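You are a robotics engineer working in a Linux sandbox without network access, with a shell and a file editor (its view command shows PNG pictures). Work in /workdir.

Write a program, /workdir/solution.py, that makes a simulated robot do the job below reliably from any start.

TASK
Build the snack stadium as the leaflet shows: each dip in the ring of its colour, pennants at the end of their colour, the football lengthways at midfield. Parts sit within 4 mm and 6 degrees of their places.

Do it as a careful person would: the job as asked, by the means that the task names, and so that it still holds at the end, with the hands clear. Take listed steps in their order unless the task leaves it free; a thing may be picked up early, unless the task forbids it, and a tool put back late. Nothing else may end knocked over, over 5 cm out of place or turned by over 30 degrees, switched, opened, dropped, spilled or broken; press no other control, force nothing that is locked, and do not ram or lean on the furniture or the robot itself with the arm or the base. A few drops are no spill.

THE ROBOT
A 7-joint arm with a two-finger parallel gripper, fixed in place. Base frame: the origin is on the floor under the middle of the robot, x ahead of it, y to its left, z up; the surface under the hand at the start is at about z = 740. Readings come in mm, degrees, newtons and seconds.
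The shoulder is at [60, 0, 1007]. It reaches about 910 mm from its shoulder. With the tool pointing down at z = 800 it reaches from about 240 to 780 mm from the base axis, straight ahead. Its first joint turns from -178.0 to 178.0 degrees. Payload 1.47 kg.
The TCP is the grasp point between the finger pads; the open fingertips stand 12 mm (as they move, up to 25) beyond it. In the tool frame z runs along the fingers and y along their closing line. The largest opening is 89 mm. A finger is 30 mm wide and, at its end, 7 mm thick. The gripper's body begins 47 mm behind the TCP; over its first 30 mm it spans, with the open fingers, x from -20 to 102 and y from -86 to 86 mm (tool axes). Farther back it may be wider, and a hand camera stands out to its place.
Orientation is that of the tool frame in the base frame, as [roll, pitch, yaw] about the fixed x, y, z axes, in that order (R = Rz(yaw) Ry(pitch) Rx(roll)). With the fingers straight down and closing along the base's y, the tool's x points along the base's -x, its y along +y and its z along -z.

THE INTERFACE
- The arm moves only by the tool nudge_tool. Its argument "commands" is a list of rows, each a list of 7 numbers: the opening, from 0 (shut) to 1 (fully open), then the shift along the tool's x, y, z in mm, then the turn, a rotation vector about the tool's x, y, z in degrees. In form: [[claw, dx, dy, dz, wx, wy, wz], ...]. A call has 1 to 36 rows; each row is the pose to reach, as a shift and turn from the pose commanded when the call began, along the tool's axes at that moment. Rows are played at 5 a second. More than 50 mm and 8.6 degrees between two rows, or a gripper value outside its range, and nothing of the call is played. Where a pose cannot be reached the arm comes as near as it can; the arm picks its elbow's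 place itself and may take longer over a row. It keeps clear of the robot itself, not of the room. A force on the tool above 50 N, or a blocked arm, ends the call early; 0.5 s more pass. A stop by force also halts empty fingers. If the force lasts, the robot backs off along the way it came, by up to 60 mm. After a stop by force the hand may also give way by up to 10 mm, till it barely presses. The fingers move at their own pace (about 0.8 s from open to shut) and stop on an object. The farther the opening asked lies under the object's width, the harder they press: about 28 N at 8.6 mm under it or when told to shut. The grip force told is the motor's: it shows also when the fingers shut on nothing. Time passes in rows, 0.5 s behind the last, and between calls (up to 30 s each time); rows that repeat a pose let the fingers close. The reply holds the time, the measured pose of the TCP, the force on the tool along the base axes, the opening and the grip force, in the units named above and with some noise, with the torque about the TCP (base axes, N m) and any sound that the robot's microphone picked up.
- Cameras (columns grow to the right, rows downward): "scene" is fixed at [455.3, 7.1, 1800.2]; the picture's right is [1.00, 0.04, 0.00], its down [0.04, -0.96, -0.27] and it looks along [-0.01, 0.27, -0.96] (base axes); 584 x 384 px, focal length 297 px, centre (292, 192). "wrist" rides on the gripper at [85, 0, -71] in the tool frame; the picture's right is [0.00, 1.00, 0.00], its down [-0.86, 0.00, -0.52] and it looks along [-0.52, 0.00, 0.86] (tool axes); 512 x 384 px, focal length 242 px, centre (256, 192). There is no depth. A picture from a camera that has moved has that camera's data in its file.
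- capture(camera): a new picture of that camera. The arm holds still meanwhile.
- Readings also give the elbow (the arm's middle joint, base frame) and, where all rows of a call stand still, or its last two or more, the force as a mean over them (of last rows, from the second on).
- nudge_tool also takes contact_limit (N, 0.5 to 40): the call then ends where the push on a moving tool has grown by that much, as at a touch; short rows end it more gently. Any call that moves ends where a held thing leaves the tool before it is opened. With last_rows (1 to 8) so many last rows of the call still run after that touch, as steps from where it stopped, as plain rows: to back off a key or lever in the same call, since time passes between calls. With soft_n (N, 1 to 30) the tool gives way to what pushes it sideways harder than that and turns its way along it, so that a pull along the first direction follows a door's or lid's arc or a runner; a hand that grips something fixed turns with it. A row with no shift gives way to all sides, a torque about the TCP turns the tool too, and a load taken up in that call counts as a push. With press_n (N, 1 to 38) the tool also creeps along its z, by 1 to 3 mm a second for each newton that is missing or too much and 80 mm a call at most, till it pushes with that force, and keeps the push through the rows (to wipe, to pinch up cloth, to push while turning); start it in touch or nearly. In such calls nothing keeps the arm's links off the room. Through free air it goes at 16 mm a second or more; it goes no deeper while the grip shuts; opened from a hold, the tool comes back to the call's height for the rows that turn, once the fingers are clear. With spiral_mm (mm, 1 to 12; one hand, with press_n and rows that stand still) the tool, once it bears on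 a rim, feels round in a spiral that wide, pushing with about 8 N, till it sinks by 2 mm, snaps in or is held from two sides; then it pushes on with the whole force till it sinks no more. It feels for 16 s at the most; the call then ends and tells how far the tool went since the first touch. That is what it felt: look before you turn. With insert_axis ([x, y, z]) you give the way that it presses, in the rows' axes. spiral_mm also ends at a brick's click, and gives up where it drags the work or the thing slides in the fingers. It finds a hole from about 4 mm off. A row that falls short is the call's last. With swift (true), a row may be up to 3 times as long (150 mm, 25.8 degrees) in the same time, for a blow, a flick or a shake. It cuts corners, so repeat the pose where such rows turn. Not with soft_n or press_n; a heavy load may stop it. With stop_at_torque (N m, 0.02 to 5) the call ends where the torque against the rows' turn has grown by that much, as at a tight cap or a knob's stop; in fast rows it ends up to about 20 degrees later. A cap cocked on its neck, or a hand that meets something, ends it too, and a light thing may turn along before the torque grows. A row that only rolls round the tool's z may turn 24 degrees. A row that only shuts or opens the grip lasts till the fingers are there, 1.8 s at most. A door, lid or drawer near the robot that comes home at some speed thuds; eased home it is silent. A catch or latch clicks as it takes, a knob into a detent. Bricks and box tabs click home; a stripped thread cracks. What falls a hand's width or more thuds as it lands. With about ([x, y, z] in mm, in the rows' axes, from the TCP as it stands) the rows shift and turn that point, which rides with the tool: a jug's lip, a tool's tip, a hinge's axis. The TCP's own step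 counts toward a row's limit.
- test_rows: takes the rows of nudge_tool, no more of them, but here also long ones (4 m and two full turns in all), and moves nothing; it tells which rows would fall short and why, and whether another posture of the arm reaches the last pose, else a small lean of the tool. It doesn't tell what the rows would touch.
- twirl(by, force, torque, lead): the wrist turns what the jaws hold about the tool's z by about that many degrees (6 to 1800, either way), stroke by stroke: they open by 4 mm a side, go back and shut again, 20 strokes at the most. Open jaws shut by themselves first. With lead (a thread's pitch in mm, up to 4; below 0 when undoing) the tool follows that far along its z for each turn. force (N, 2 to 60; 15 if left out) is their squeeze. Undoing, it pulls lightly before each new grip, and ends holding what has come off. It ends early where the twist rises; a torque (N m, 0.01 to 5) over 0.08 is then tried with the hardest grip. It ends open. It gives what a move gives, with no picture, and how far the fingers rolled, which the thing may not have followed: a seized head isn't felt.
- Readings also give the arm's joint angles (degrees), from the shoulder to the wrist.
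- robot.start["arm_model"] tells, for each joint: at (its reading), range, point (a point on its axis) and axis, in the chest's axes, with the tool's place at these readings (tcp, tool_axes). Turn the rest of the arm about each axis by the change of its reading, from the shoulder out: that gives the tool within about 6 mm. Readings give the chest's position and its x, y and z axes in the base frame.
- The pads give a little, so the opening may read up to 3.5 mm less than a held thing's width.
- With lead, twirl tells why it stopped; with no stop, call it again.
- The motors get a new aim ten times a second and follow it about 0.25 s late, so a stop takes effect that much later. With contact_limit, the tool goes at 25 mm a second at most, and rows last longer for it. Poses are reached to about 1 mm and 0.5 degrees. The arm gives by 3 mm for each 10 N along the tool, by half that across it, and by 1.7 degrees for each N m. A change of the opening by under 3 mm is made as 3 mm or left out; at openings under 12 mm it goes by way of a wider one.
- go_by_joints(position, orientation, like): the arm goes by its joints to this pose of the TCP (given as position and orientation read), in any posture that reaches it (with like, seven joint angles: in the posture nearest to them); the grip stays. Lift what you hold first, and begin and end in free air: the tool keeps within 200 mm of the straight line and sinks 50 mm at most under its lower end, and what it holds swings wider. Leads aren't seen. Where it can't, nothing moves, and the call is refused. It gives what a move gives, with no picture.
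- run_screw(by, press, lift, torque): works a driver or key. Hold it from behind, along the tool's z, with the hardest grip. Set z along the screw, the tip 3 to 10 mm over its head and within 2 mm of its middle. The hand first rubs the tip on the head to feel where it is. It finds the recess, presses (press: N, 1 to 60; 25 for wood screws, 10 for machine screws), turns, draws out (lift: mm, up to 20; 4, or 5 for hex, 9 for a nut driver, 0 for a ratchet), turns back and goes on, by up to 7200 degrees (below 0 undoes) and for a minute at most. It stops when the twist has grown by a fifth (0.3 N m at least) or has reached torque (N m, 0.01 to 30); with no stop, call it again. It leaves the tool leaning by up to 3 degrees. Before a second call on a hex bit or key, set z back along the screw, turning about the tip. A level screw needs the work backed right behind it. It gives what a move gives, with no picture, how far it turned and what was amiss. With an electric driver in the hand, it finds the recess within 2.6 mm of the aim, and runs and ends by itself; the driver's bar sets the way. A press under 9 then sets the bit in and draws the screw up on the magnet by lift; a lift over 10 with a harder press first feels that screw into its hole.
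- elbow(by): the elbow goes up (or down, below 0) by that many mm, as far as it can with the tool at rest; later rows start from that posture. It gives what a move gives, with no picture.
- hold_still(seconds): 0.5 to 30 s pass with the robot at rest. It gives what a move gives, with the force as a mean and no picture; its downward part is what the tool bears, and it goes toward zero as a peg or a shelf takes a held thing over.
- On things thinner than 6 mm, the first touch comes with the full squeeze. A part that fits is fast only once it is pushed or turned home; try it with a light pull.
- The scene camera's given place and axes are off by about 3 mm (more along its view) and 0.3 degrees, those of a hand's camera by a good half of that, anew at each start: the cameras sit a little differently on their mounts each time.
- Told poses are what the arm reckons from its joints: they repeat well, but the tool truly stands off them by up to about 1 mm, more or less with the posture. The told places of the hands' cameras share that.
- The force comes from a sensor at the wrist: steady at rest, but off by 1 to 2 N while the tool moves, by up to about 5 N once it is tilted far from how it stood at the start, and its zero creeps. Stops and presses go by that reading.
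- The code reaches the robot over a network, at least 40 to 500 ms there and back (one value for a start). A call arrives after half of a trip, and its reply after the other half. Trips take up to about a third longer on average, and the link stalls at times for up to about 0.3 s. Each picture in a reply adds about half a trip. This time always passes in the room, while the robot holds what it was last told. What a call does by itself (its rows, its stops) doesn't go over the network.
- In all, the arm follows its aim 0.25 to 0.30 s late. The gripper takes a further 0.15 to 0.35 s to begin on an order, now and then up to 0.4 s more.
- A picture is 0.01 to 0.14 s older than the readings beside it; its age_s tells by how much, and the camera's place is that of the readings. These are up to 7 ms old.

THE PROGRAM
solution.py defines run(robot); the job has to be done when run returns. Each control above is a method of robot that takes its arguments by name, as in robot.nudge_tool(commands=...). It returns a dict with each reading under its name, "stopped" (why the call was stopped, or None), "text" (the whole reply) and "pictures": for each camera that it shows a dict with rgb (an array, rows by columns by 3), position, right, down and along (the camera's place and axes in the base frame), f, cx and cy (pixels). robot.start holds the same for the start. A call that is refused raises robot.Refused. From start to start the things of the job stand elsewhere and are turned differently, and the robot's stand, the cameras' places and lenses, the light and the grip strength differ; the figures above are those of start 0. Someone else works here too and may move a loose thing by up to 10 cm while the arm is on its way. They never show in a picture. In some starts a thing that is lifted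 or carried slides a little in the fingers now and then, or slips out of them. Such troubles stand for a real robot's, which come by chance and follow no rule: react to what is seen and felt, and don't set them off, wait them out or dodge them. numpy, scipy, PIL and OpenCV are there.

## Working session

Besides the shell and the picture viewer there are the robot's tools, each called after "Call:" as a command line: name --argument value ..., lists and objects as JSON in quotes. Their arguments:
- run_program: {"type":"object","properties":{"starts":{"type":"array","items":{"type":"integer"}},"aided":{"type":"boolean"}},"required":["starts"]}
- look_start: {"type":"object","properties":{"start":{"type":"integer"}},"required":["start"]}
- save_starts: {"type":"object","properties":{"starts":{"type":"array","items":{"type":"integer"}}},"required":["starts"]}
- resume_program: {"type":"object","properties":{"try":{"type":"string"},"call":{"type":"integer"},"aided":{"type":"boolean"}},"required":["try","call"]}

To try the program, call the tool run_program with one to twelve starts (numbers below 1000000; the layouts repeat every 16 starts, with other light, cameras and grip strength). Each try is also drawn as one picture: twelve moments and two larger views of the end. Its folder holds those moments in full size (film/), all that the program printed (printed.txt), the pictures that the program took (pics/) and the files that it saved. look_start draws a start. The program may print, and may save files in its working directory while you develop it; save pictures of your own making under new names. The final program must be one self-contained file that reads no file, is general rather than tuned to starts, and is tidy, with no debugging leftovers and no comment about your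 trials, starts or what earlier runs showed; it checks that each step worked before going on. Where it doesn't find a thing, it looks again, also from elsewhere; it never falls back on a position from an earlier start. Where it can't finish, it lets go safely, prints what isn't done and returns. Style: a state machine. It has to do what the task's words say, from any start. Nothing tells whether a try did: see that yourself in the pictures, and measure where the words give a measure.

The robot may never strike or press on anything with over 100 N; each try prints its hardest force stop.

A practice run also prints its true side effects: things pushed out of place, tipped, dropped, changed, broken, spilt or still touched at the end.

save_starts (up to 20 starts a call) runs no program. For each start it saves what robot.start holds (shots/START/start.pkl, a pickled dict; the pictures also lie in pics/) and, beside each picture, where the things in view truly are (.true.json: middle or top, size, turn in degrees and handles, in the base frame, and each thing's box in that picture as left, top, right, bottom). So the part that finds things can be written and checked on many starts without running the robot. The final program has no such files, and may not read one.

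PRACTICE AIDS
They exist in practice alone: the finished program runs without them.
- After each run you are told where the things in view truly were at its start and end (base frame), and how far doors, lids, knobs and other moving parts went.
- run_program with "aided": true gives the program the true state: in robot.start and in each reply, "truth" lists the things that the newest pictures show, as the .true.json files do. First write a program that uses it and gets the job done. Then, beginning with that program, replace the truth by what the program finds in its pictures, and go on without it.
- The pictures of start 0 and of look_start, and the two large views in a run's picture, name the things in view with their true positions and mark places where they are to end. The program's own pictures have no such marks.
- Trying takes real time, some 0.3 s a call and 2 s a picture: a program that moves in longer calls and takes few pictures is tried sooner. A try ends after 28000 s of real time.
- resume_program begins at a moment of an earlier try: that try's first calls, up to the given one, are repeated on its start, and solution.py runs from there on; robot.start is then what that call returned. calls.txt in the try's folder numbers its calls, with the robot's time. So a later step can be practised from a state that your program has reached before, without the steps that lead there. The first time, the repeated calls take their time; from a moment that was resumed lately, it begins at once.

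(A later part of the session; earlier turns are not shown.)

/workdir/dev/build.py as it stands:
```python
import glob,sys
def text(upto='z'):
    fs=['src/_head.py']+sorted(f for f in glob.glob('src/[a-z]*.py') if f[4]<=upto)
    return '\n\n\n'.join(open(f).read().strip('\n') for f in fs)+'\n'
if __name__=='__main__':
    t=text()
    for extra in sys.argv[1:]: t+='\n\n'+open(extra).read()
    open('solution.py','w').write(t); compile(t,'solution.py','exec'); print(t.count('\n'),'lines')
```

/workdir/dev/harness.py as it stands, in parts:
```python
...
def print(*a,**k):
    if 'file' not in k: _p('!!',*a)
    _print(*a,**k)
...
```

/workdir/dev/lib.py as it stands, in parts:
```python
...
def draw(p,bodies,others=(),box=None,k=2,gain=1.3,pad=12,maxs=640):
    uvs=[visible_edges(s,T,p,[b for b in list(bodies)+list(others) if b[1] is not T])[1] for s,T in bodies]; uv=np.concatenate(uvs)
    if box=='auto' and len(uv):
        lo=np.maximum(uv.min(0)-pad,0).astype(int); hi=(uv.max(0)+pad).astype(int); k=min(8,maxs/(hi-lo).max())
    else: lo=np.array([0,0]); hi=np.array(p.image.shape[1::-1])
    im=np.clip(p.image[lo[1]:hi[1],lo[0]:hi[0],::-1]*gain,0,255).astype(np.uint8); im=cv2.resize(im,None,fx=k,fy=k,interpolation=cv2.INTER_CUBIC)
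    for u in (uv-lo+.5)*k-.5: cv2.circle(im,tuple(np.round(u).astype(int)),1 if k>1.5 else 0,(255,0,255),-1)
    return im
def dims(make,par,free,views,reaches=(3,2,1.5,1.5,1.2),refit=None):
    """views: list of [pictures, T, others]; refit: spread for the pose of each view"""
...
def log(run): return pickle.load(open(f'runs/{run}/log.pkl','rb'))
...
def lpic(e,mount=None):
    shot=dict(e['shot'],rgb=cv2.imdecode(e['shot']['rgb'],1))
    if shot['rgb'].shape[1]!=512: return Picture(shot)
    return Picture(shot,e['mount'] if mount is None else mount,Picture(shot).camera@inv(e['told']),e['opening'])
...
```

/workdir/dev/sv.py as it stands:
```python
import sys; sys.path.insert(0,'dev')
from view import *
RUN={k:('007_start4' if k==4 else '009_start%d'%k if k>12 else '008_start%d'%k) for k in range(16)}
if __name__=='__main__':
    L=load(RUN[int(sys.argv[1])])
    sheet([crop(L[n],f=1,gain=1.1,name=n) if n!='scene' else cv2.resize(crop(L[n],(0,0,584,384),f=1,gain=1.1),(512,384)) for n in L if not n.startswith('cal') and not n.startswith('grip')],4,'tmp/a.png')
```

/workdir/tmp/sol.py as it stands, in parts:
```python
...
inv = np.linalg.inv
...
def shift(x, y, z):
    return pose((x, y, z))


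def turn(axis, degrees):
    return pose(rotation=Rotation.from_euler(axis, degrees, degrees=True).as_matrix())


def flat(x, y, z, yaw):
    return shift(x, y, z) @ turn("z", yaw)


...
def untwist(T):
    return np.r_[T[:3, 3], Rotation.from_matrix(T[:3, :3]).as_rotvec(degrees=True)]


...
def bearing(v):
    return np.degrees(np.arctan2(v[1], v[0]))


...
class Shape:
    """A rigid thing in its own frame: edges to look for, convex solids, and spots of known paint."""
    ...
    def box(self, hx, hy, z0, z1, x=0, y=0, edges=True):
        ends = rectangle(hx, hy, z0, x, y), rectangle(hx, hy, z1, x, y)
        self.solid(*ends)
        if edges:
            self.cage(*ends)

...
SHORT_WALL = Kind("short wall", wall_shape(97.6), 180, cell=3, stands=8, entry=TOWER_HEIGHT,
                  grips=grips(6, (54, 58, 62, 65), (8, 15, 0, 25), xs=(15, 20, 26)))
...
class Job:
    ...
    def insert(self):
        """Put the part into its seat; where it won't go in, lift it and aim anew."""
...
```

```bash
cd /workdir; cat > tmp/rack.py <<'EOF'
import sys; sys.path.insert(0,'dev')
from lib import *
L=log('024_start11'); e=L[17]
W=[T for n,T,_ in e['things'] if 'wall' in n]
for T in W: print(untwist(inv(W[0])@T))
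c=np.mean([T[:3,3] for T in W],0); R=flat(c[0],c[1],740,bearing(W[0][:3,0]))
def make(hx,hy,zb,px,ph,gap,th,zt):
    s=Shape(4); s.box(hx,hy,0,zb)
    for y in (-60,-20,20,60):
        for side in(-1,1):
            for x in(-px,px): s.box(ph,th/2,zb,zt,x,y+side*(gap+th)/2)
    return s
P=[lpic(L[i]) for i in (108,109,110)]
par=dict(hx=76,hy=76,zb=8,px=68,ph=6,gap=8,th=6,zt=24)
wall=(SHORT_WALL.shape,flat(119,615,767,45)@turn('x',90)@shift(0,0,-29))
v=[[P,R,[wall]]]
try: par=dims(make,par,list(par),v,refit=(2,2,1,.2,.2,1),reaches=(4,3,2,1.5,1.5))
except Exception as x: print(x)
print(untwist(inv(R)@v[0][1]))
cv2.imwrite('tmp/o.png',np.hstack([cv2.resize(draw(p,[(make(**par),v[0][1])],[wall],box='auto'),(520,520)) for p in P]))
EOF
python tmp/rack.py
```

```text
[-0.  0. -0.  0.  0. -0.]
[ -0.11 -39.8   -0.     0.     0.    -0.03]
[-0.02 40.08 -0.    0.    0.   -0.03]
[ 0.11 80.22 -0.    0.    0.   -0.04]
count
[ 0.97  0.5   0.16  0.    0.   -1.46]
```

View /workdir/tmp/o.png

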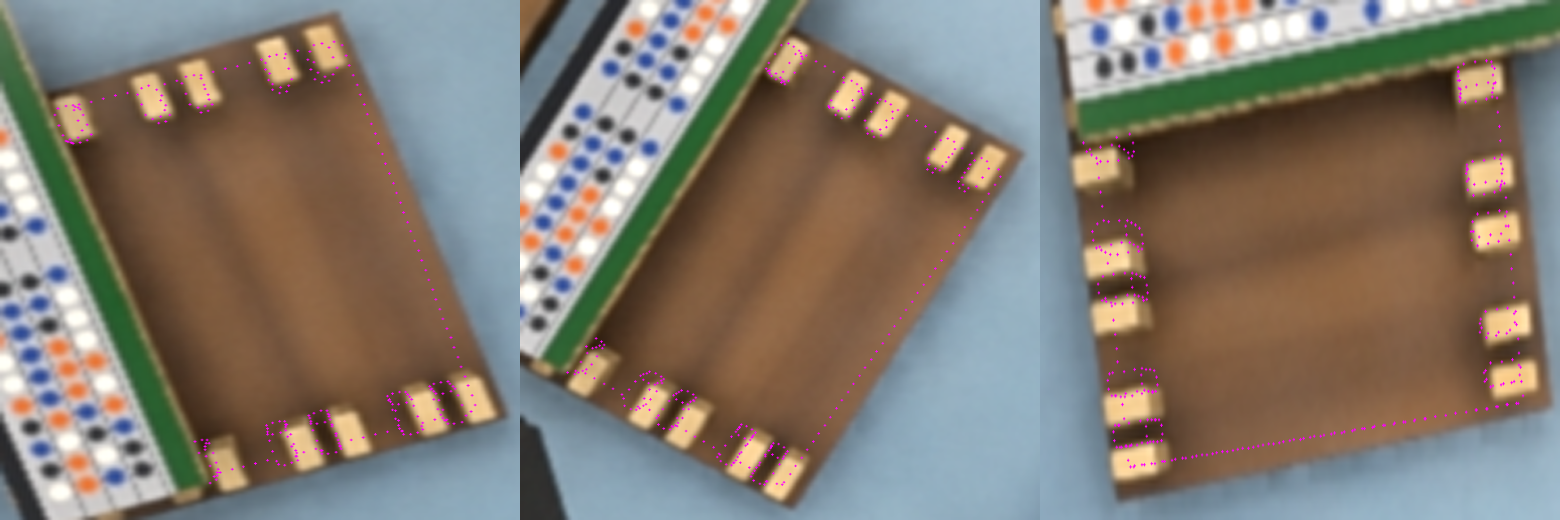

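```bash
cd /workdir; sed -i 's/^par=dict.*/par=dict(hx=80.3,hy=80.3,zb=8.1,px=70.1,ph=6.1,gap=7.6,th=7.7,zt=24.2)/' tmp/rack.py; python tmp/rack.py | tail -2
```

```text
med 0.39 n 761 hx=78.26(0.17) hy=79.23(0.14) zb=20.46(0.69) px=69.76(0.11) ph=7.21(0.09) gap=8.04(0.11) th=7.22(0.08) zt=23.58(0.61)
[ 1.02  0.22  0.08 -0.02  0.02 -2.23]
```

View /workdir/tmp/o.png

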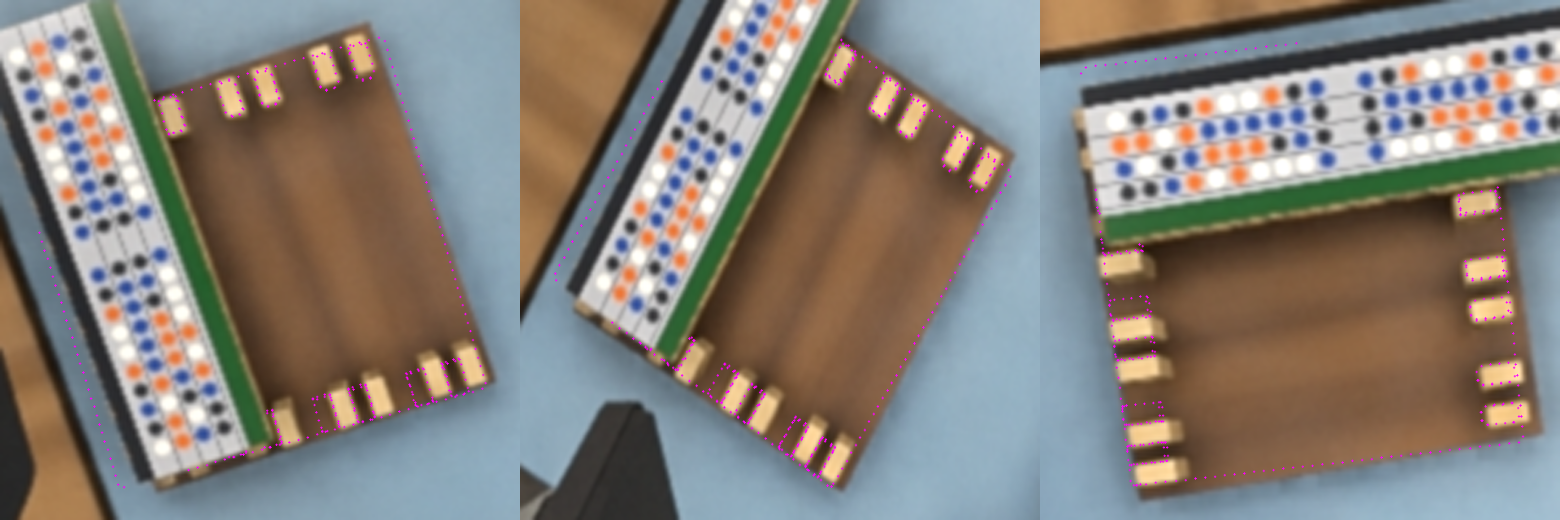

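```bash
cd /workdir; wc -l src/*.py; cat src/_head.py src/a_geometry.py src/b_shapes.py
```

```text
   11 src/_head.py
   64 src/a_geometry.py
  286 src/b_shapes.py
  267 src/c_vision.py
   84 src/d_parts.py
  143 src/e_world.py
  128 src/f_arm.py
   61 src/g_plan.py
  469 src/h_job.py
 1513 total
"""Builds the snack stadium of the leaflet."""

from dataclasses import dataclass, field
from enum import Enum, auto
from functools import cached_property, lru_cache

import cv2
import numpy as np
from scipy.optimize import least_squares
from scipy.spatial import ConvexHull
from scipy.spatial.transform import Rotation
# ---------------------------------------------------------------- geometry

UP = np.array([0.0, 0.0, 1.0])
inv = np.linalg.inv
norm = np.linalg.norm


def pose(position=(0, 0, 0), rotation=np.eye(3)):
    T = np.eye(4)
    T[:3, :3], T[:3, 3] = rotation, position
    return T


def shift(x, y, z):
    return pose((x, y, z))


def turn(axis, degrees):
    return pose(rotation=Rotation.from_euler(axis, degrees, degrees=True).as_matrix())


def flat(x, y, z, yaw):
    return shift(x, y, z) @ turn("z", yaw)


def twist(step):
    """The pose of six numbers: a shift in mm and a rotation vector in degrees."""
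    return pose(step[:3], Rotation.from_rotvec(step[3:], degrees=True).as_matrix())


def untwist(T):
    return np.r_[T[:3, 3], Rotation.from_matrix(T[:3, :3]).as_rotvec(degrees=True)]


def apply(T, points):
    return np.asarray(points, float) @ T[:3, :3].T + T[:3, 3]


def unit(v):
    return v / np.maximum(norm(v, axis=-1, keepdims=True), 1e-9)


def wrap(degrees):
    return (degrees + 180) % 360 - 180


def bearing(v):
    return np.degrees(np.arctan2(v[1], v[0]))


def swing(a, b):
    """The smallest turn that takes direction a to direction b."""
    axis = np.cross(a, b)
    return twist(np.r_[0, 0, 0, unit(axis) * np.degrees(np.arctan2(norm(axis), a @ b))])


def about(point, T):
    return shift(*point) @ T @ shift(*-np.asarray(point, float))


def gap(A, B):
    """Distance in mm and angle in degrees between two poses."""
    step = untwist(inv(A) @ B)
    return norm(step[:3]), norm(step[3:])
# ---------------------------------------------------------------- shapes

def rectangle(hx, hy, z, x=0, y=0):
    return np.array([(x + a * hx, y + b * hy, z) for a, b in ((1, 1), (-1, 1), (-1, -1), (1, -1))], float)


def circle(r, z, x=0, y=0, n=16):
    a = np.arange(n) * 2 * np.pi / n
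    return np.c_[x + r * np.cos(a), y + r * np.sin(a), np.full(n, z)]


def lattice(*axes):
    return np.stack(np.meshgrid(*axes, indexing="ij"), -1).reshape(-1, len(axes)).astype(float)


def span(low, high, step):
    return np.linspace(low, high, int(np.ceil((high - low) / step)) + 1)


class Shape:
    """A rigid thing in its own frame: edges to look for, convex solids, and spots of known paint."""

    def __init__(self, spacing=2.5):
        self.spacing = spacing
        self.points = self.directions = self.corners = np.zeros((0, 3))
        self.lathes, self.fillings, self.solids, self.spots = [], [], [], []

    def edges(self, points, directions):
        self.points = np.r_[self.points, points]
        self.directions = np.r_[self.directions, unit(np.broadcast_to(directions, points.shape))]

    def line(self, a, b):
        length = norm(b - a)
        rim = min(2.0, 0.3 * length)
        self.edges(a + unit(b - a) * span(rim, length - rim, self.spacing)[:, None], b - a)

    def loop(self, corners):
        for a, b in zip(corners, np.roll(corners, -1, 0)):
            self.line(a, b)

    def ring(self, r, z, x=0, y=0):
        points = circle(r, z, x, y, max(12, int(6.3 * r / self.spacing)))
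        self.edges(points, np.cross(UP, points - (x, y, z)))

    def solid(self, *corners):
        corners = np.concatenate(corners)
        self.solids.append((corners, np.unique(ConvexHull(corners).equations.round(4), axis=0)))
        self.corners = np.r_[self.corners, corners]

    def cage(self, a, b):
        self.loop(a)
        self.loop(b)
        for p, q in zip(a, b):
            self.line(p, q)

    def box(self, hx, hy, z0, z1, x=0, y=0, edges=True):
        ends = rectangle(hx, hy, z0, x, y), rectangle(hx, hy, z1, x, y)
        self.solid(*ends)
        if edges:
            self.cage(*ends)

    def lathe(self, radii, heights, frame=np.eye(4)):
        """A convex body of revolution about the frame's z; its edges depend on the viewpoint."""
        z = span(heights[0], heights[-1], self.spacing)
        r = np.interp(z, heights, radii)
        self.lathes.append((frame, (r[1:] + r[:-1]) / 2, (z[1:] + z[:-1]) / 2, np.diff(r) / np.diff(z)))
        self.solid(*(apply(frame, circle(0.97 * a, b, n=12)) for a, b in list(zip(radii, heights))))

    def filling(self, r, z, brim):
        """The edge of what fills a cup, which shows only against the far wall."""
        self.fillings.append((circle(r, z, n=int(6.3 * r / self.spacing)), r, brim))

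    def paint(self, name, xs, ys, zs, weight=1.0):
        """Spots that show this paint, or with a negative weight spots that must not."""
        self.spots.append((name, lattice(xs, ys, zs), weight))

    @cached_property
    def middle(self):
        return shift(0, 0, self.corners[:, 2].max() / 2)

    @cached_property
    def skin(self):
        """Points all over the solids' faces."""
        points = []
        for corners, _ in self.solids:
            for a, b, c in corners[ConvexHull(corners).simplices]:
                n = int(max(norm(b - a), norm(c - a), norm(c - b)) / 6) + 1
                u, v = lattice(range(n + 1), range(n + 1)).T / n
                points.append((a + np.outer(u, b - a) + np.outer(v, c - a))[u + v < 1.001])
        points = np.concatenate(points)
        return points[np.unique(np.round(points / 3), axis=0, return_index=True)[1]]

    def depth(self, points):
        """How deep each point lies inside the solids; below 0 outside."""
        return np.max([-(points @ planes[:, :3].T + planes[:, 3]).max(1) for _, planes in self.solids], 0)

    def outline(self, eye):
        """Edge points and their directions for an eye given in the thing's frame."""
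        points, directions = [self.points], [self.directions]
        for frame, r, z, slope in self.lathes:
            e = apply(inv(frame), eye)
            cosine = (r + slope * (e[2] - z)) / max(np.hypot(e[0], e[1]), 1e-6)
            keep = abs(cosine) < 1
            for side in (1, -1):
                a = np.arctan2(e[1], e[0]) + side * np.arccos(cosine[keep])
                p = np.c_[r[keep] * np.cos(a), r[keep] * np.sin(a), z[keep]]
                points.append(apply(frame, p))
                directions.append(unit(np.cross(np.c_[np.cos(a), np.sin(a), -slope[keep]], e - p)) @ frame[:3, :3].T)
        for edge, r, brim in self.fillings:
            seen = edge + (eye - edge) * (brim - edge[0, 2]) / max(eye[2] - edge[0, 2], 10)
            keep = norm(seen[:, :2], axis=1) < r
            points.append(seen[keep])
            directions.append(unit(np.cross(UP, edge[keep])))
        return np.concatenate(points), np.concatenate(directions)


DECK = 12.0
RINGS = {"red": (-62, 74), "green": (62, 74), "yellow": (-62, -74), "white": (62, -74)}
CORNERS = [(-150, 110), (150, 110), (150, -110), (-150, -110)]
GOAL_PEGS = [(-113, 0), (113, 0)]
TOWER_HEIGHT, WALL_HEIGHT = 75.0, 58.0


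def board_shape():
    s = Shape(4)
    s.box(169.4, 129.5, 0, DECK - 0.3, edges=False)
    s.loop(rectangle(169.4, 129.5, DECK - 0.3))
    s.loop(rectangle(132.5, 39.4, DECK + 0.55))
    for colour, (x, y) in RINGS.items():
        s.solid(circle(27.5, DECK, x, y), circle(27.5, DECK + 6, x, y))
        s.paint(colour, span(x - 12, x + 12, 8), span(y - 12, y + 12, 8), [DECK], 0.5)
    for places, half, top, height in ((CORNERS, 6.05, 4.25, 30.3), (GOAL_PEGS, 5.05, 3.2, 12.4)):
        for x, y in places:
            foot, neck, head = (rectangle(w, w, DECK + z, x, y) for w, z in ((half, 0), (half, height - 3.2), (top, height)))
            s.solid(foot, neck, head)
            s.cage(foot, neck)
    s.paint("grass", span(-83, 83, 18.5), span(-30, 30, 10), [DECK])
    s.paint("blue", [-125, -100], span(-30, 30, 6), [DECK])
    s.paint("orange", [125, 100], span(-30, 30, 6), [DECK])
    s.paint("wood", span(-120, 120, 10), [-116, 116], [DECK])
    return s


def dip_shape(colour):
    s = Shape()
    s.lathe([22.2, 23.6], [2, 30])
    s.solid(circle(24.6, 31), circle(24.6, 35.4))
    s.ring(21.25, 0.8)
    s.ring(25, 35.5)
    s.ring(22.65, 35.5)
    s.filling(22.35, 32.9, 35.5)
    s.paint(colour, span(-12, 12, 4), span(-12, 12, 4), [35.5])
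    return s


def goal_shape():
    s = Shape()
    s.box(13.9, 13.9, 0, 17)
    s.box(4.4, 4.4, 17, 60)
    s.box(5.9, 31.9, 60, 70)
    for y in (-29.25, 29.25):
        s.lathe([2.9, 2.9], [70, 103.2], shift(0, y, 0))
        s.ring(2.9, 103.2, 0, y)
    s.paint("yellow", [-3, 0, 3], span(-28, 28, 3), [70])
    s.paint("yellow", [-11, 11], span(-11, 11, 3), [17], 0.5)
    return s


def football_shape():
    s = Shape()
    t = np.sin(np.linspace(-1.4, 1.4, 11))
    s.lathe(21.7 * (1 - abs(t) ** 2.23) ** 0.73, 35.45 * t, shift(0, 0, 17.9) @ turn("y", 90))
    s.paint("brown", span(-16, 16, 4), [-14, -11, 11, 14], [30], 0.6)
    s.paint("brown", [-27, -24, 24, 27], [-3, 0, 3], [28], 0.4)
    return s


def tower_shape():
    def section(half, slot, z):
        side = [(half, -half, z), (half, -slot, z), (11, -slot, z), (11, slot, z), (half, slot, z)]
        return np.concatenate([apply(turn("z", a), side) for a in (0, 90, 180, 270)])

    s = Shape()
    s.loop(section(17.35, 3.5, 0))
    s.loop(section(17.95, 3.5, TOWER_HEIGHT))
    for foot, top in zip(section(17.7, 3.9, 0), section(17.7, 3.9, TOWER_HEIGHT)):
        s.line(foot, top)
    s.ring(6.3, TOWER_HEIGHT)
    s.box(10.95, 10.95, 0.3, TOWER_HEIGHT, edges=False)
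    for x, y in lattice([-10.63, 10.63], [-10.63, 10.63]):
        s.box(6.67, 6.67, 0.3, TOWER_HEIGHT, x, y, edges=False)
    s.paint("slate", [-15, -11, -8, 8, 11, 15], [-15, -11, -8, 8, 11, 15], [TOWER_HEIGHT])
    return s


def wall_shape(half):
    s = Shape()
    s.box(half, 3, 0.3, WALL_HEIGHT - 0.3)
    s.paint("wood", span(3 - half, half - 3, 2), [0], [WALL_HEIGHT])
    s.paint("wood", np.r_[span(-half - 20, -half - 3, 2), span(half + 3, half + 20, 2)], [0], [WALL_HEIGHT], -0.5)
    return s


def scoreboard_shape():
    s = Shape()
    section = np.array([(0, 10.7, 0), (0, 10.7, 54), (0, -10.7, 54), (0, -10.7, 0),
                        (0, -3.6, 0), (0, -3.6, 13.6), (0, 3.6, 13.6), (0, 3.6, 0)])
    s.cage(section - (44.6, 0, 0), section + (44.6, 0, 0))
    s.box(44.6, 10.7, 13.6, 54, edges=False)
    for y in (-7.15, 7.15):
        s.box(44.6, 3.55, 0, 13.6, 0, y, edges=False)
    s.paint("black", span(-40, 40, 4), span(-7, 7, 3.5), [54])
    return s


def pennant_shape(colour):
    """The flag points along x."""
    s = Shape(2)
    s.lathe([5.85, 5.85], [1, 54.6])
    s.lathe([6.05, 6.05], [54.6, 86.9])
    for r, z in ((5.85, 0.5), (6.05, 54.6), (6.05, 86.9), (4.2, 89.6)):
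        s.ring(r, z)
    s.solid(circle(5.8, 86.9, n=8), circle(4.2, 89.6, n=8))
    flag = np.array([(6, 0, 56.3), (48.8, 0, 70.2), (6, 0, 84.7)])
    s.solid(flag + (0, 1, 0), flag - (0, 1, 0))
    for y in (-1, 1):
        s.line(flag[0] + (0, y, 0), flag[1] + (0, y, 0))
        s.line(flag[1] + (0, y, 0), flag[2] + (0, y, 0))
    s.paint("wood", [-2, 0, 2], [-2, 0, 2], [89])
    s.paint(colour, span(8, 40, 2), [0], [70])
    s.paint(colour, span(8, 20, 2), [0], [64], 0.5)
    s.paint(colour, span(8, 20, 2), [0], [77], 0.5)
    return s


def holder_shape():
    s = Shape(4)
    s.box(82, 22, 0, 28)
    s.paint("wood", span(-76, 76, 6), [-16, -10, 10, 16], [28])
    s.paint("wood", span(-76, 76, 6), [-34, 34], [28], -0.3)
    s.paint("wood", [-94, 94], span(-16, 16, 4), [28], -0.3)
    return s


def leaflet_shape():
    s = Shape(8)
    sheet = apply(turn("x", 60), rectangle(210, 148.5, 0, 0, 148.5))
    s.loop(sheet)
    s.solid(sheet, sheet[:2] * (1, 1, 0))
    for up in span(15, 280, 45):
        s.paint("paper", span(-195, 195, 15), [up * 0.5], [up * 0.866])
    for up in span(15, 280, 90):
        s.paint("paper", [-235, 235], [up * 0.5], [up * 0.866], -0.5)
    s.paint("paper", span(-195, 195, 15), [-15], [0], -2)
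    return s


def fingertip(opening):
    """How far the fingertips stand beyond the TCP."""
    return np.sqrt(3025 - (opening / 2 - 9) ** 2) - 29.9


def fingers_shape(opening):
    """Fingers and their links in the tool frame."""
    s = Shape(5)
    tip, pad = fingertip(opening), opening / 2
    elbow = np.interp(opening, [12, 89], [58, 86]), np.interp(opening, [12, 50, 89], [-42, -50, -68])
    for side in (1, -1):
        def level(half, y0, y1, z):
            return rectangle(half, (y1 - y0) / 2, z, 0, side * (y0 + y1) / 2)
        s.solid(level(15, pad, pad + 7, tip), level(15, pad, pad + 7, tip - 13))
        s.solid(level(15, pad, pad + 13, tip - 13), level(15, pad, pad + 13, tip - 40))
        s.solid(level(15, pad + 2, pad + 13, tip - 40), level(15, pad + 2, pad + 33, tip - 58), level(15, pad + 2, pad + 33, tip - 68))
        s.solid(level(8, pad + 20, pad + 33, tip - 56), level(8, 30, elbow[0], elbow[1] + 4), level(8, 30, elbow[0], elbow[1] - 15))
    return s


@lru_cache(None)
def hand_shape(opening):
    """Fingers, body, wrist and camera in the tool frame."""
    s = fingers_shape(opening)
    s.box(21, 50, -78, -47, edges=False)
    s.box(47, 50, -150, -78, -9, edges=False)
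    s.box(48, 48, -200, -150, edges=False)
    s.box(17, 14, -98, -65, 91, edges=False)
    return s
```

```bash
cd /workdir; cat src/c_vision.py
```

```text
# ---------------------------------------------------------------- vision

PAINTS = {"red": (138, 52, 44), "green": (122, 141, 62), "yellow": (193, 150, 43), "white": (208, 202, 191),
          "grass": (57, 116, 61), "blue": (50, 78, 147), "orange": (205, 101, 41), "wood": (193, 166, 121),
          "brown": (100, 58, 38), "slate": (87, 89, 89), "black": (57, 55, 54), "paper": (172, 170, 158)}
QUARTER = np.array([[0, 1], [-1, 0]])


def tint(rgb):
    """Two ratios of colour, which light and shade hardly change, and the brightness."""
    r, g, b = np.log(np.moveaxis(np.asarray(rgb, np.float32), -1, 0).clip(0) + 15)
    return r - g, b - g, (r + g + b) / 3


def likeness(tints, paint):
    red, blue, light = tint(PAINTS[paint])
    widths = 0.07 + 0.2 * abs(red), 0.07 + 0.3 * abs(blue), 0.45
    return np.exp(-0.5 * sum(((a - b) / w) ** 2 for a, b, w in zip(tints, (red, blue, light), widths)))


class Picture:
    """A picture with its camera's pose; one from the wrist also knows where the hand was."""

    def __init__(self, shot, mount=np.eye(4), tool=None, opening=None):
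        axes = Rotation.from_matrix(np.c_[shot["right"], shot["down"], shot["along"]]).as_matrix()
        self.camera = pose(shot["position"], axes) @ mount
        self.lens = np.array([[shot["f"], 0, shot["cx"] - 0.5], [0, shot["f"], shot["cy"] - 0.5], [0, 0, 1]])
        self.image = cv2.GaussianBlur(np.asarray(shot["rgb"], np.float32), (0, 0), 0.6)
        self.tool = tool
        self.fingers = [] if tool is None else [(fingers_shape(round(opening)), tool)]
        self.clear = np.zeros(self.image.shape[:2], np.float32)
        self.clear[2:-2, 2:-2] = 1
        for shape, at in self.fingers:
            for corners, _ in shape.solids:
                cv2.fillConvexPoly(self.clear, cv2.convexHull(self.project(apply(at, corners)).round().astype(np.int32)), 0)
            self.clear[366:] = 0
        self.clear = cv2.erode(self.clear, np.ones((5, 5)))

    @property
    def eye(self):
        return self.camera[:3, 3]

    @cached_property
    def tints(self):
        return tint(self.image)

    def project(self, points):
        q = apply(inv(self.camera), points) @ self.lens.T
        return q[..., :2] / np.maximum(q[..., 2:], 1.0)

    def inside(self, uv):
        return (uv > 4).all(-1) & (uv[..., 0] < self.image.shape[1] - 5) & (uv[..., 1] < (364 if self.fingers else 379))

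    def plan_view(self, source, corner, cell, size, z):
        """Source, laid onto a level grid at height z; columns run along x and rows along y."""
        grid = np.array([[cell, 0, corner[0]], [0, cell, corner[1]], [0, 0, z], [0, 0, 1]])
        return cv2.warpPerspective(source, self.lens @ inv(self.camera)[:3] @ grid, tuple(size),
                                   flags=cv2.INTER_LINEAR | cv2.WARP_INVERSE_MAP)


def sample(image, uv):
    uv = uv.astype(np.float32)
    return cv2.remap(image, uv[..., 0], uv[..., 1], cv2.INTER_CUBIC, borderMode=cv2.BORDER_REPLICATE)


def hidden(points, eye, bodies, margin):
    """Which points lie behind the solids of the bodies, each grown by margin."""
    result = np.zeros(len(points), bool)
    for shape, at in bodies:
        p, e = apply(inv(at), points), apply(inv(at), eye)
        low, high = shape.corners.min(0), shape.corners.max(0)
        middle = (low + high) / 2 - e
        near = np.flatnonzero(norm(np.cross(unit(p - e), middle), axis=1) < norm(high - low) / 2 + 3)
        for _, planes in shape.solids if len(near) else ():
            a = p[near] @ planes[:, :3].T + planes[:, 3] - margin
            b = e @ planes[:, :3].T + planes[:, 3] - margin
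            t = a / np.where(a == b, 1e-9, a - b)
            result[near] |= np.where(a > b, t, 0).max(1).clip(0) < np.where(a <= b, t, 1).min(1).clip(None, 1)
    return result


def visible_edges(shape, at, picture, others):
    """The thing's edge points that the picture can show: in space, in the picture, and their normals there."""
    points, directions = shape.outline(apply(inv(at), picture.eye))
    points, directions = apply(at, points), directions @ at[:3, :3].T
    uv = picture.project(points)
    along = picture.project(points + 0.1 * directions) - uv
    keep = picture.inside(uv) & (norm(along, axis=1) * norm(points - picture.eye, axis=1) > 0.02 * picture.lens[0, 0])
    keep[keep] = ~hidden(points[keep], picture.eye, [(shape, at)], -0.2)
    keep[keep] = ~hidden(points[keep] + 3 * unit(picture.eye - points[keep]), picture.eye, others + picture.fingers, 0.7)
    return points[keep], uv[keep], unit(along[keep]) @ QUARTER


def nearest_edges(picture, uv, normals, reach):
    """Offset along each normal to the likeliest edge within reach, and that edge's strength."""
    steps = np.arange(-reach - 1, reach + 1.01, 0.5)
    across = uv[:, None] + normals[:, None] * steps[:, None]
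    along = (normals @ QUARTER)[:, None]
    profile = sum(sample(picture.image, across + k * along) for k in (-1, 0, 1)) / 3
    slope = norm(profile[:, 2:] - profile[:, :-2], axis=2)
    peaks = (slope[:, 1:-1] >= slope[:, 2:]) & (slope[:, 1:-1] > slope[:, :-2])
    rank = peaks * np.sqrt(slope[:, 1:-1]) * np.exp(-0.7 * (steps[2:-2] / reach) ** 2)
    best, rows = rank.argmax(1) + 1, np.arange(len(uv))
    a, b, c = (slope[rows, best + k] for k in (-1, 0, 1))
    return steps[best + 1] + 0.25 * (a - c) / np.minimum(a - 2 * b + c, -1e-6), b * peaks.any(1)


@lru_cache(None)
def scatter(x=0, y=0, z=0, pitch=0, yaw=0):
    """A grid of small moves that reaches this far (mm, degrees) each way."""
    steps = [span(-far, far, step) if far else [0] for far, step in ((x, 1), (y, 1), (z, 1), (0, 1), (pitch, 2), (yaw, 2))]
    return np.array([twist(step) for step in lattice(*steps)])


def seek(shape, start, pictures, moves, others=()):
    """Of the start moved by each of the moves (base frame), the pose whose edges lie best on the pictures'."""
    scores = np.zeros(len(moves))
    for picture in pictures:
        points, _, normals = visible_edges(shape, start, picture, list(others))
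        if len(points) >= 25:
            chosen = slice(None, None, len(points) // 150 + 1)
            uv = picture.project(points[chosen] @ moves[:, :3, :3].transpose(0, 2, 1) + moves[:, None, :3, 3])
            across, along = (norm(sample(picture.image, uv + d) - sample(picture.image, uv - d), axis=2)
                             for d in (normals[chosen], normals[chosen] @ QUARTER))
            scores += ((across - along).clip(0) / (across + 15)).mean(1)
    poses = moves @ start
    return poses[np.argmax(scores - 0.001 * norm(poses[:, :3, 3] - start[:3, 3], axis=1))]


@dataclass
class Fit:
    at: np.ndarray
    support: float = 0.0
    count: int = 0


def fit(shape, start, pictures, spread, others=(), frame=None, reaches=(4, 3, 2, 1.5, 1.5), prior=None):
    """Draw the thing's edges onto those in the pictures.

    Spread tells how far (mm and degrees, along and about the frame's axes) it may be from the prior pose.
    """
    prior = start if prior is None else prior
    frame = prior if frame is None else frame
    stiffness = np.diag(1 / np.square(spread))
    result = Fit(start)
    for reach in reaches:
        rows, offsets, strengths = [], [], []
        for picture in pictures:
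            points, uv, normals = visible_edges(shape, result.at, picture, list(others))
            if len(points) == 0:
                continue
            offset, strength = nearest_edges(picture, uv, normals, reach)
            pull = np.stack([((picture.project(points + 0.01 * axis) - uv) * normals).sum(1) * 100 for axis in frame[:3, :3].T], 1)
            rows.append(np.c_[pull, np.radians(np.cross(apply(inv(frame), points), pull))])
            offsets.append(offset)
            strengths.append(strength)
        if sum(map(len, rows)) < 8:
            return Fit(start)
        J, offset, strength = map(np.concatenate, (rows, offsets, strengths))
        so_far = untwist(inv(frame) @ result.at @ inv(prior) @ frame)
        trust = np.clip((strength - 2) / 12, 0, 1)
        step = np.zeros(6)
        for _ in range(6):
            weight = trust / (1 + ((offset - J @ step) / (0.3 * reach)) ** 2) ** 2 / reach ** 2 * 2
            information = J.T @ (J * weight[:, None])
            step = np.linalg.solve(information + stiffness, J.T @ (weight * offset) - stiffness @ so_far)
        good = (abs(offset - J @ step) < 0.7) * np.clip((strength - 2) / 6, 0, 1)
        result = Fit(frame @ twist(step) @ inv(frame) @ result.at, good.mean(), len(good))
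    return result


def calibrate(pictures, fits):
    """How the wrist camera sits off its told place, from views of one thing out of different directions."""
    def misfit(x):
        mount, thing = twist(x[:6]), fits[0].at @ twist(x[6:])
        terms = [x[:6] / [1.5, 1.5, 1.5, 0.15, 0.15, 0.15]]
        for picture, seen in zip(pictures, fits):
            error = untwist(inv(thing) @ picture.camera @ mount @ inv(picture.camera) @ seen.at)
            terms.append(error / [0.3, 0.3, 0.3, 0.07, 0.07, 0.05])
        return np.concatenate(terms)

    best = least_squares(misfit, np.zeros(12), loss="soft_l1", f_scale=2).x
    return twist(best[:6]), fits[0].at @ twist(best[6:])


def paint_match(shape, at, pictures, others=()):
    """How well the thing's painted spots show their paints, from 0 to 1."""
    total = weights = 0.0
    for paint, spots, weight in shape.spots:
        points, seen = apply(at, spots), []
        for picture in pictures:
            uv = picture.project(points)
            shown = picture.inside(uv) & ~hidden(points + UP, picture.eye, list(others) + picture.fingers, 0.5)
            if shown.any():
                seen.extend(likeness(tint(sample(picture.image, uv[None, shown])), paint)[0])
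        if seen:
            total, weights = total + weight * np.mean(seen), weights + max(weight, 0)
    return total / max(weights, 0.1)


class Sweep:
    """Several pictures laid onto level grids: whatever lies at a grid's height looks the same in all of them."""

    def __init__(self, pictures, middle, half, cell):
        self.pictures, self.cell = pictures, cell
        self.corner = np.asarray(middle[:2]) - half
        self.size = np.full(2, int(2 * half / cell) + 1)
        self.levels = {}

    def cover(self, z):
        return [picture.plan_view(picture.clear, self.corner, self.cell, self.size, z) for picture in self.pictures]

    def level(self, z):
        """Edge directions as doubled angles (two maps)."""
        if z not in self.levels:
            edges, cover = np.zeros((*self.size, 2), np.float32), self.cover(z)
            for picture, weight in zip(self.pictures, cover):
                x, y, width, height = cv2.boundingRect((weight > 0).astype(np.uint8))
                if width:
                    size, window = np.array([width, height]), np.s_[y:y + height, x:x + width]
                    fine = picture.plan_view(picture.image, self.corner + self.cell * np.array([x - 0.25, y - 0.25]), self.cell / 2, 2 * size, z)
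                    gx, gy = (cv2.Sobel(fine, -1, *order, scale=0.25) for order in ((1, 0), (0, 1)))
                    tensor = np.dstack([(a * b) @ np.ones(3, np.float32) for a, b in ((gx - gy, gx + gy), (2 * gx, gy))] + [(gx * gx + gy * gy) @ np.ones(3, np.float32)])
                    tensor = cv2.GaussianBlur(cv2.resize(tensor, tuple(size), interpolation=cv2.INTER_AREA), (3, 3), 0.6)
                    edges[window] += tensor[..., :2] * (weight[window] / (tensor[..., 2] + 150))[..., None]
            self.levels[z] = edges / (sum(cover) + 0.2)[..., None]
        return self.levels[z]

    def painted(self, paint, z):
        cover = self.cover(z)
        views = (picture.plan_view(likeness(picture.tints, paint).astype(np.float32), self.corner, self.cell, self.size, z)
                 for picture in self.pictures)
        return sum(view * weight for view, weight in zip(views, cover)) / (sum(cover) + 0.2)

    def correlate(self, source, points, weights):
        cells = np.round(points[:, :2] / self.cell).astype(int)
        radius = abs(cells).max()
        kernel = np.zeros((2 * radius + 1,) * 2, np.float32)
        np.add.at(kernel, (cells[:, 1] + radius, cells[:, 0] + radius), weights)
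        return cv2.filter2D(source.astype(np.float32), -1, kernel, borderType=cv2.BORDER_CONSTANT)

    def candidates(self, shape, rest, period, most):
        """The likeliest poses of a thing that lies as in rest, but anywhere and turned by up to period degrees."""
        points, directions = shape.outline(apply(inv(rest), rest[:3, 3] + 1e4 * UP))
        points, directions = apply(rest, points), directions @ rest[:3, :3].T
        eyes = circle(300, rest[2, 3] + 600, n=5)
        keep = (abs(directions[:, 2]) < 0.3) & (sum(~hidden(points, eye, [(shape, rest)], -1.5) for eye in eyes) >= 4)
        points, doubled = points[keep], 2 * np.arctan2(directions[keep, 1], directions[keep, 0]) + np.pi
        heights = 3 * np.round(points[:, 2] / 3)
        levels, counts = np.unique(heights, return_counts=True)
        levels = levels[counts > 0.25 * counts.max()]
        paints = [(self.painted(paint, 3 * round(apply(rest, spots)[:, 2].mean() / 3)), apply(rest, spots), weight)
                  for paint, spots, weight in shape.spots]
        size = norm(points[:, :2], axis=1).max()
        yaws = span(0, period, np.degrees(2.5 * self.cell / size))[:-1] if period else [0]
        best, which = np.zeros((2, *self.size), np.float32)
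        for yaw in yaws:
            turned, angles = apply(turn("z", yaw), points), doubled + 2 * np.radians(yaw)
            edge = sum(self.correlate(self.level(z)[..., k], turned[heights == z], wave(angles[heights == z]) / np.isin(heights, levels).sum())
                       for z in levels for k, wave in enumerate((np.cos, np.sin)))
            colour = sum(self.correlate(source, apply(turn("z", yaw), spots), weight / len(spots)) for source, spots, weight in paints)
            score = edge.clip(0) * colour.clip(0) / sum(max(weight, 0) for *_, weight in paints)
            best, which = np.maximum(best, score), np.where(score > best, yaw, which)
        rows, columns = np.nonzero((best == cv2.dilate(best, np.ones((9, 9)))) & (best > 0.01))
        order = np.argsort(-best[rows, columns])[:most]
        return [(best[r, c], flat(*self.corner + self.cell * np.array([c, r]), 0, which[r, c]) @ rest)
                for r, c in zip(rows[order], columns[order])]
```

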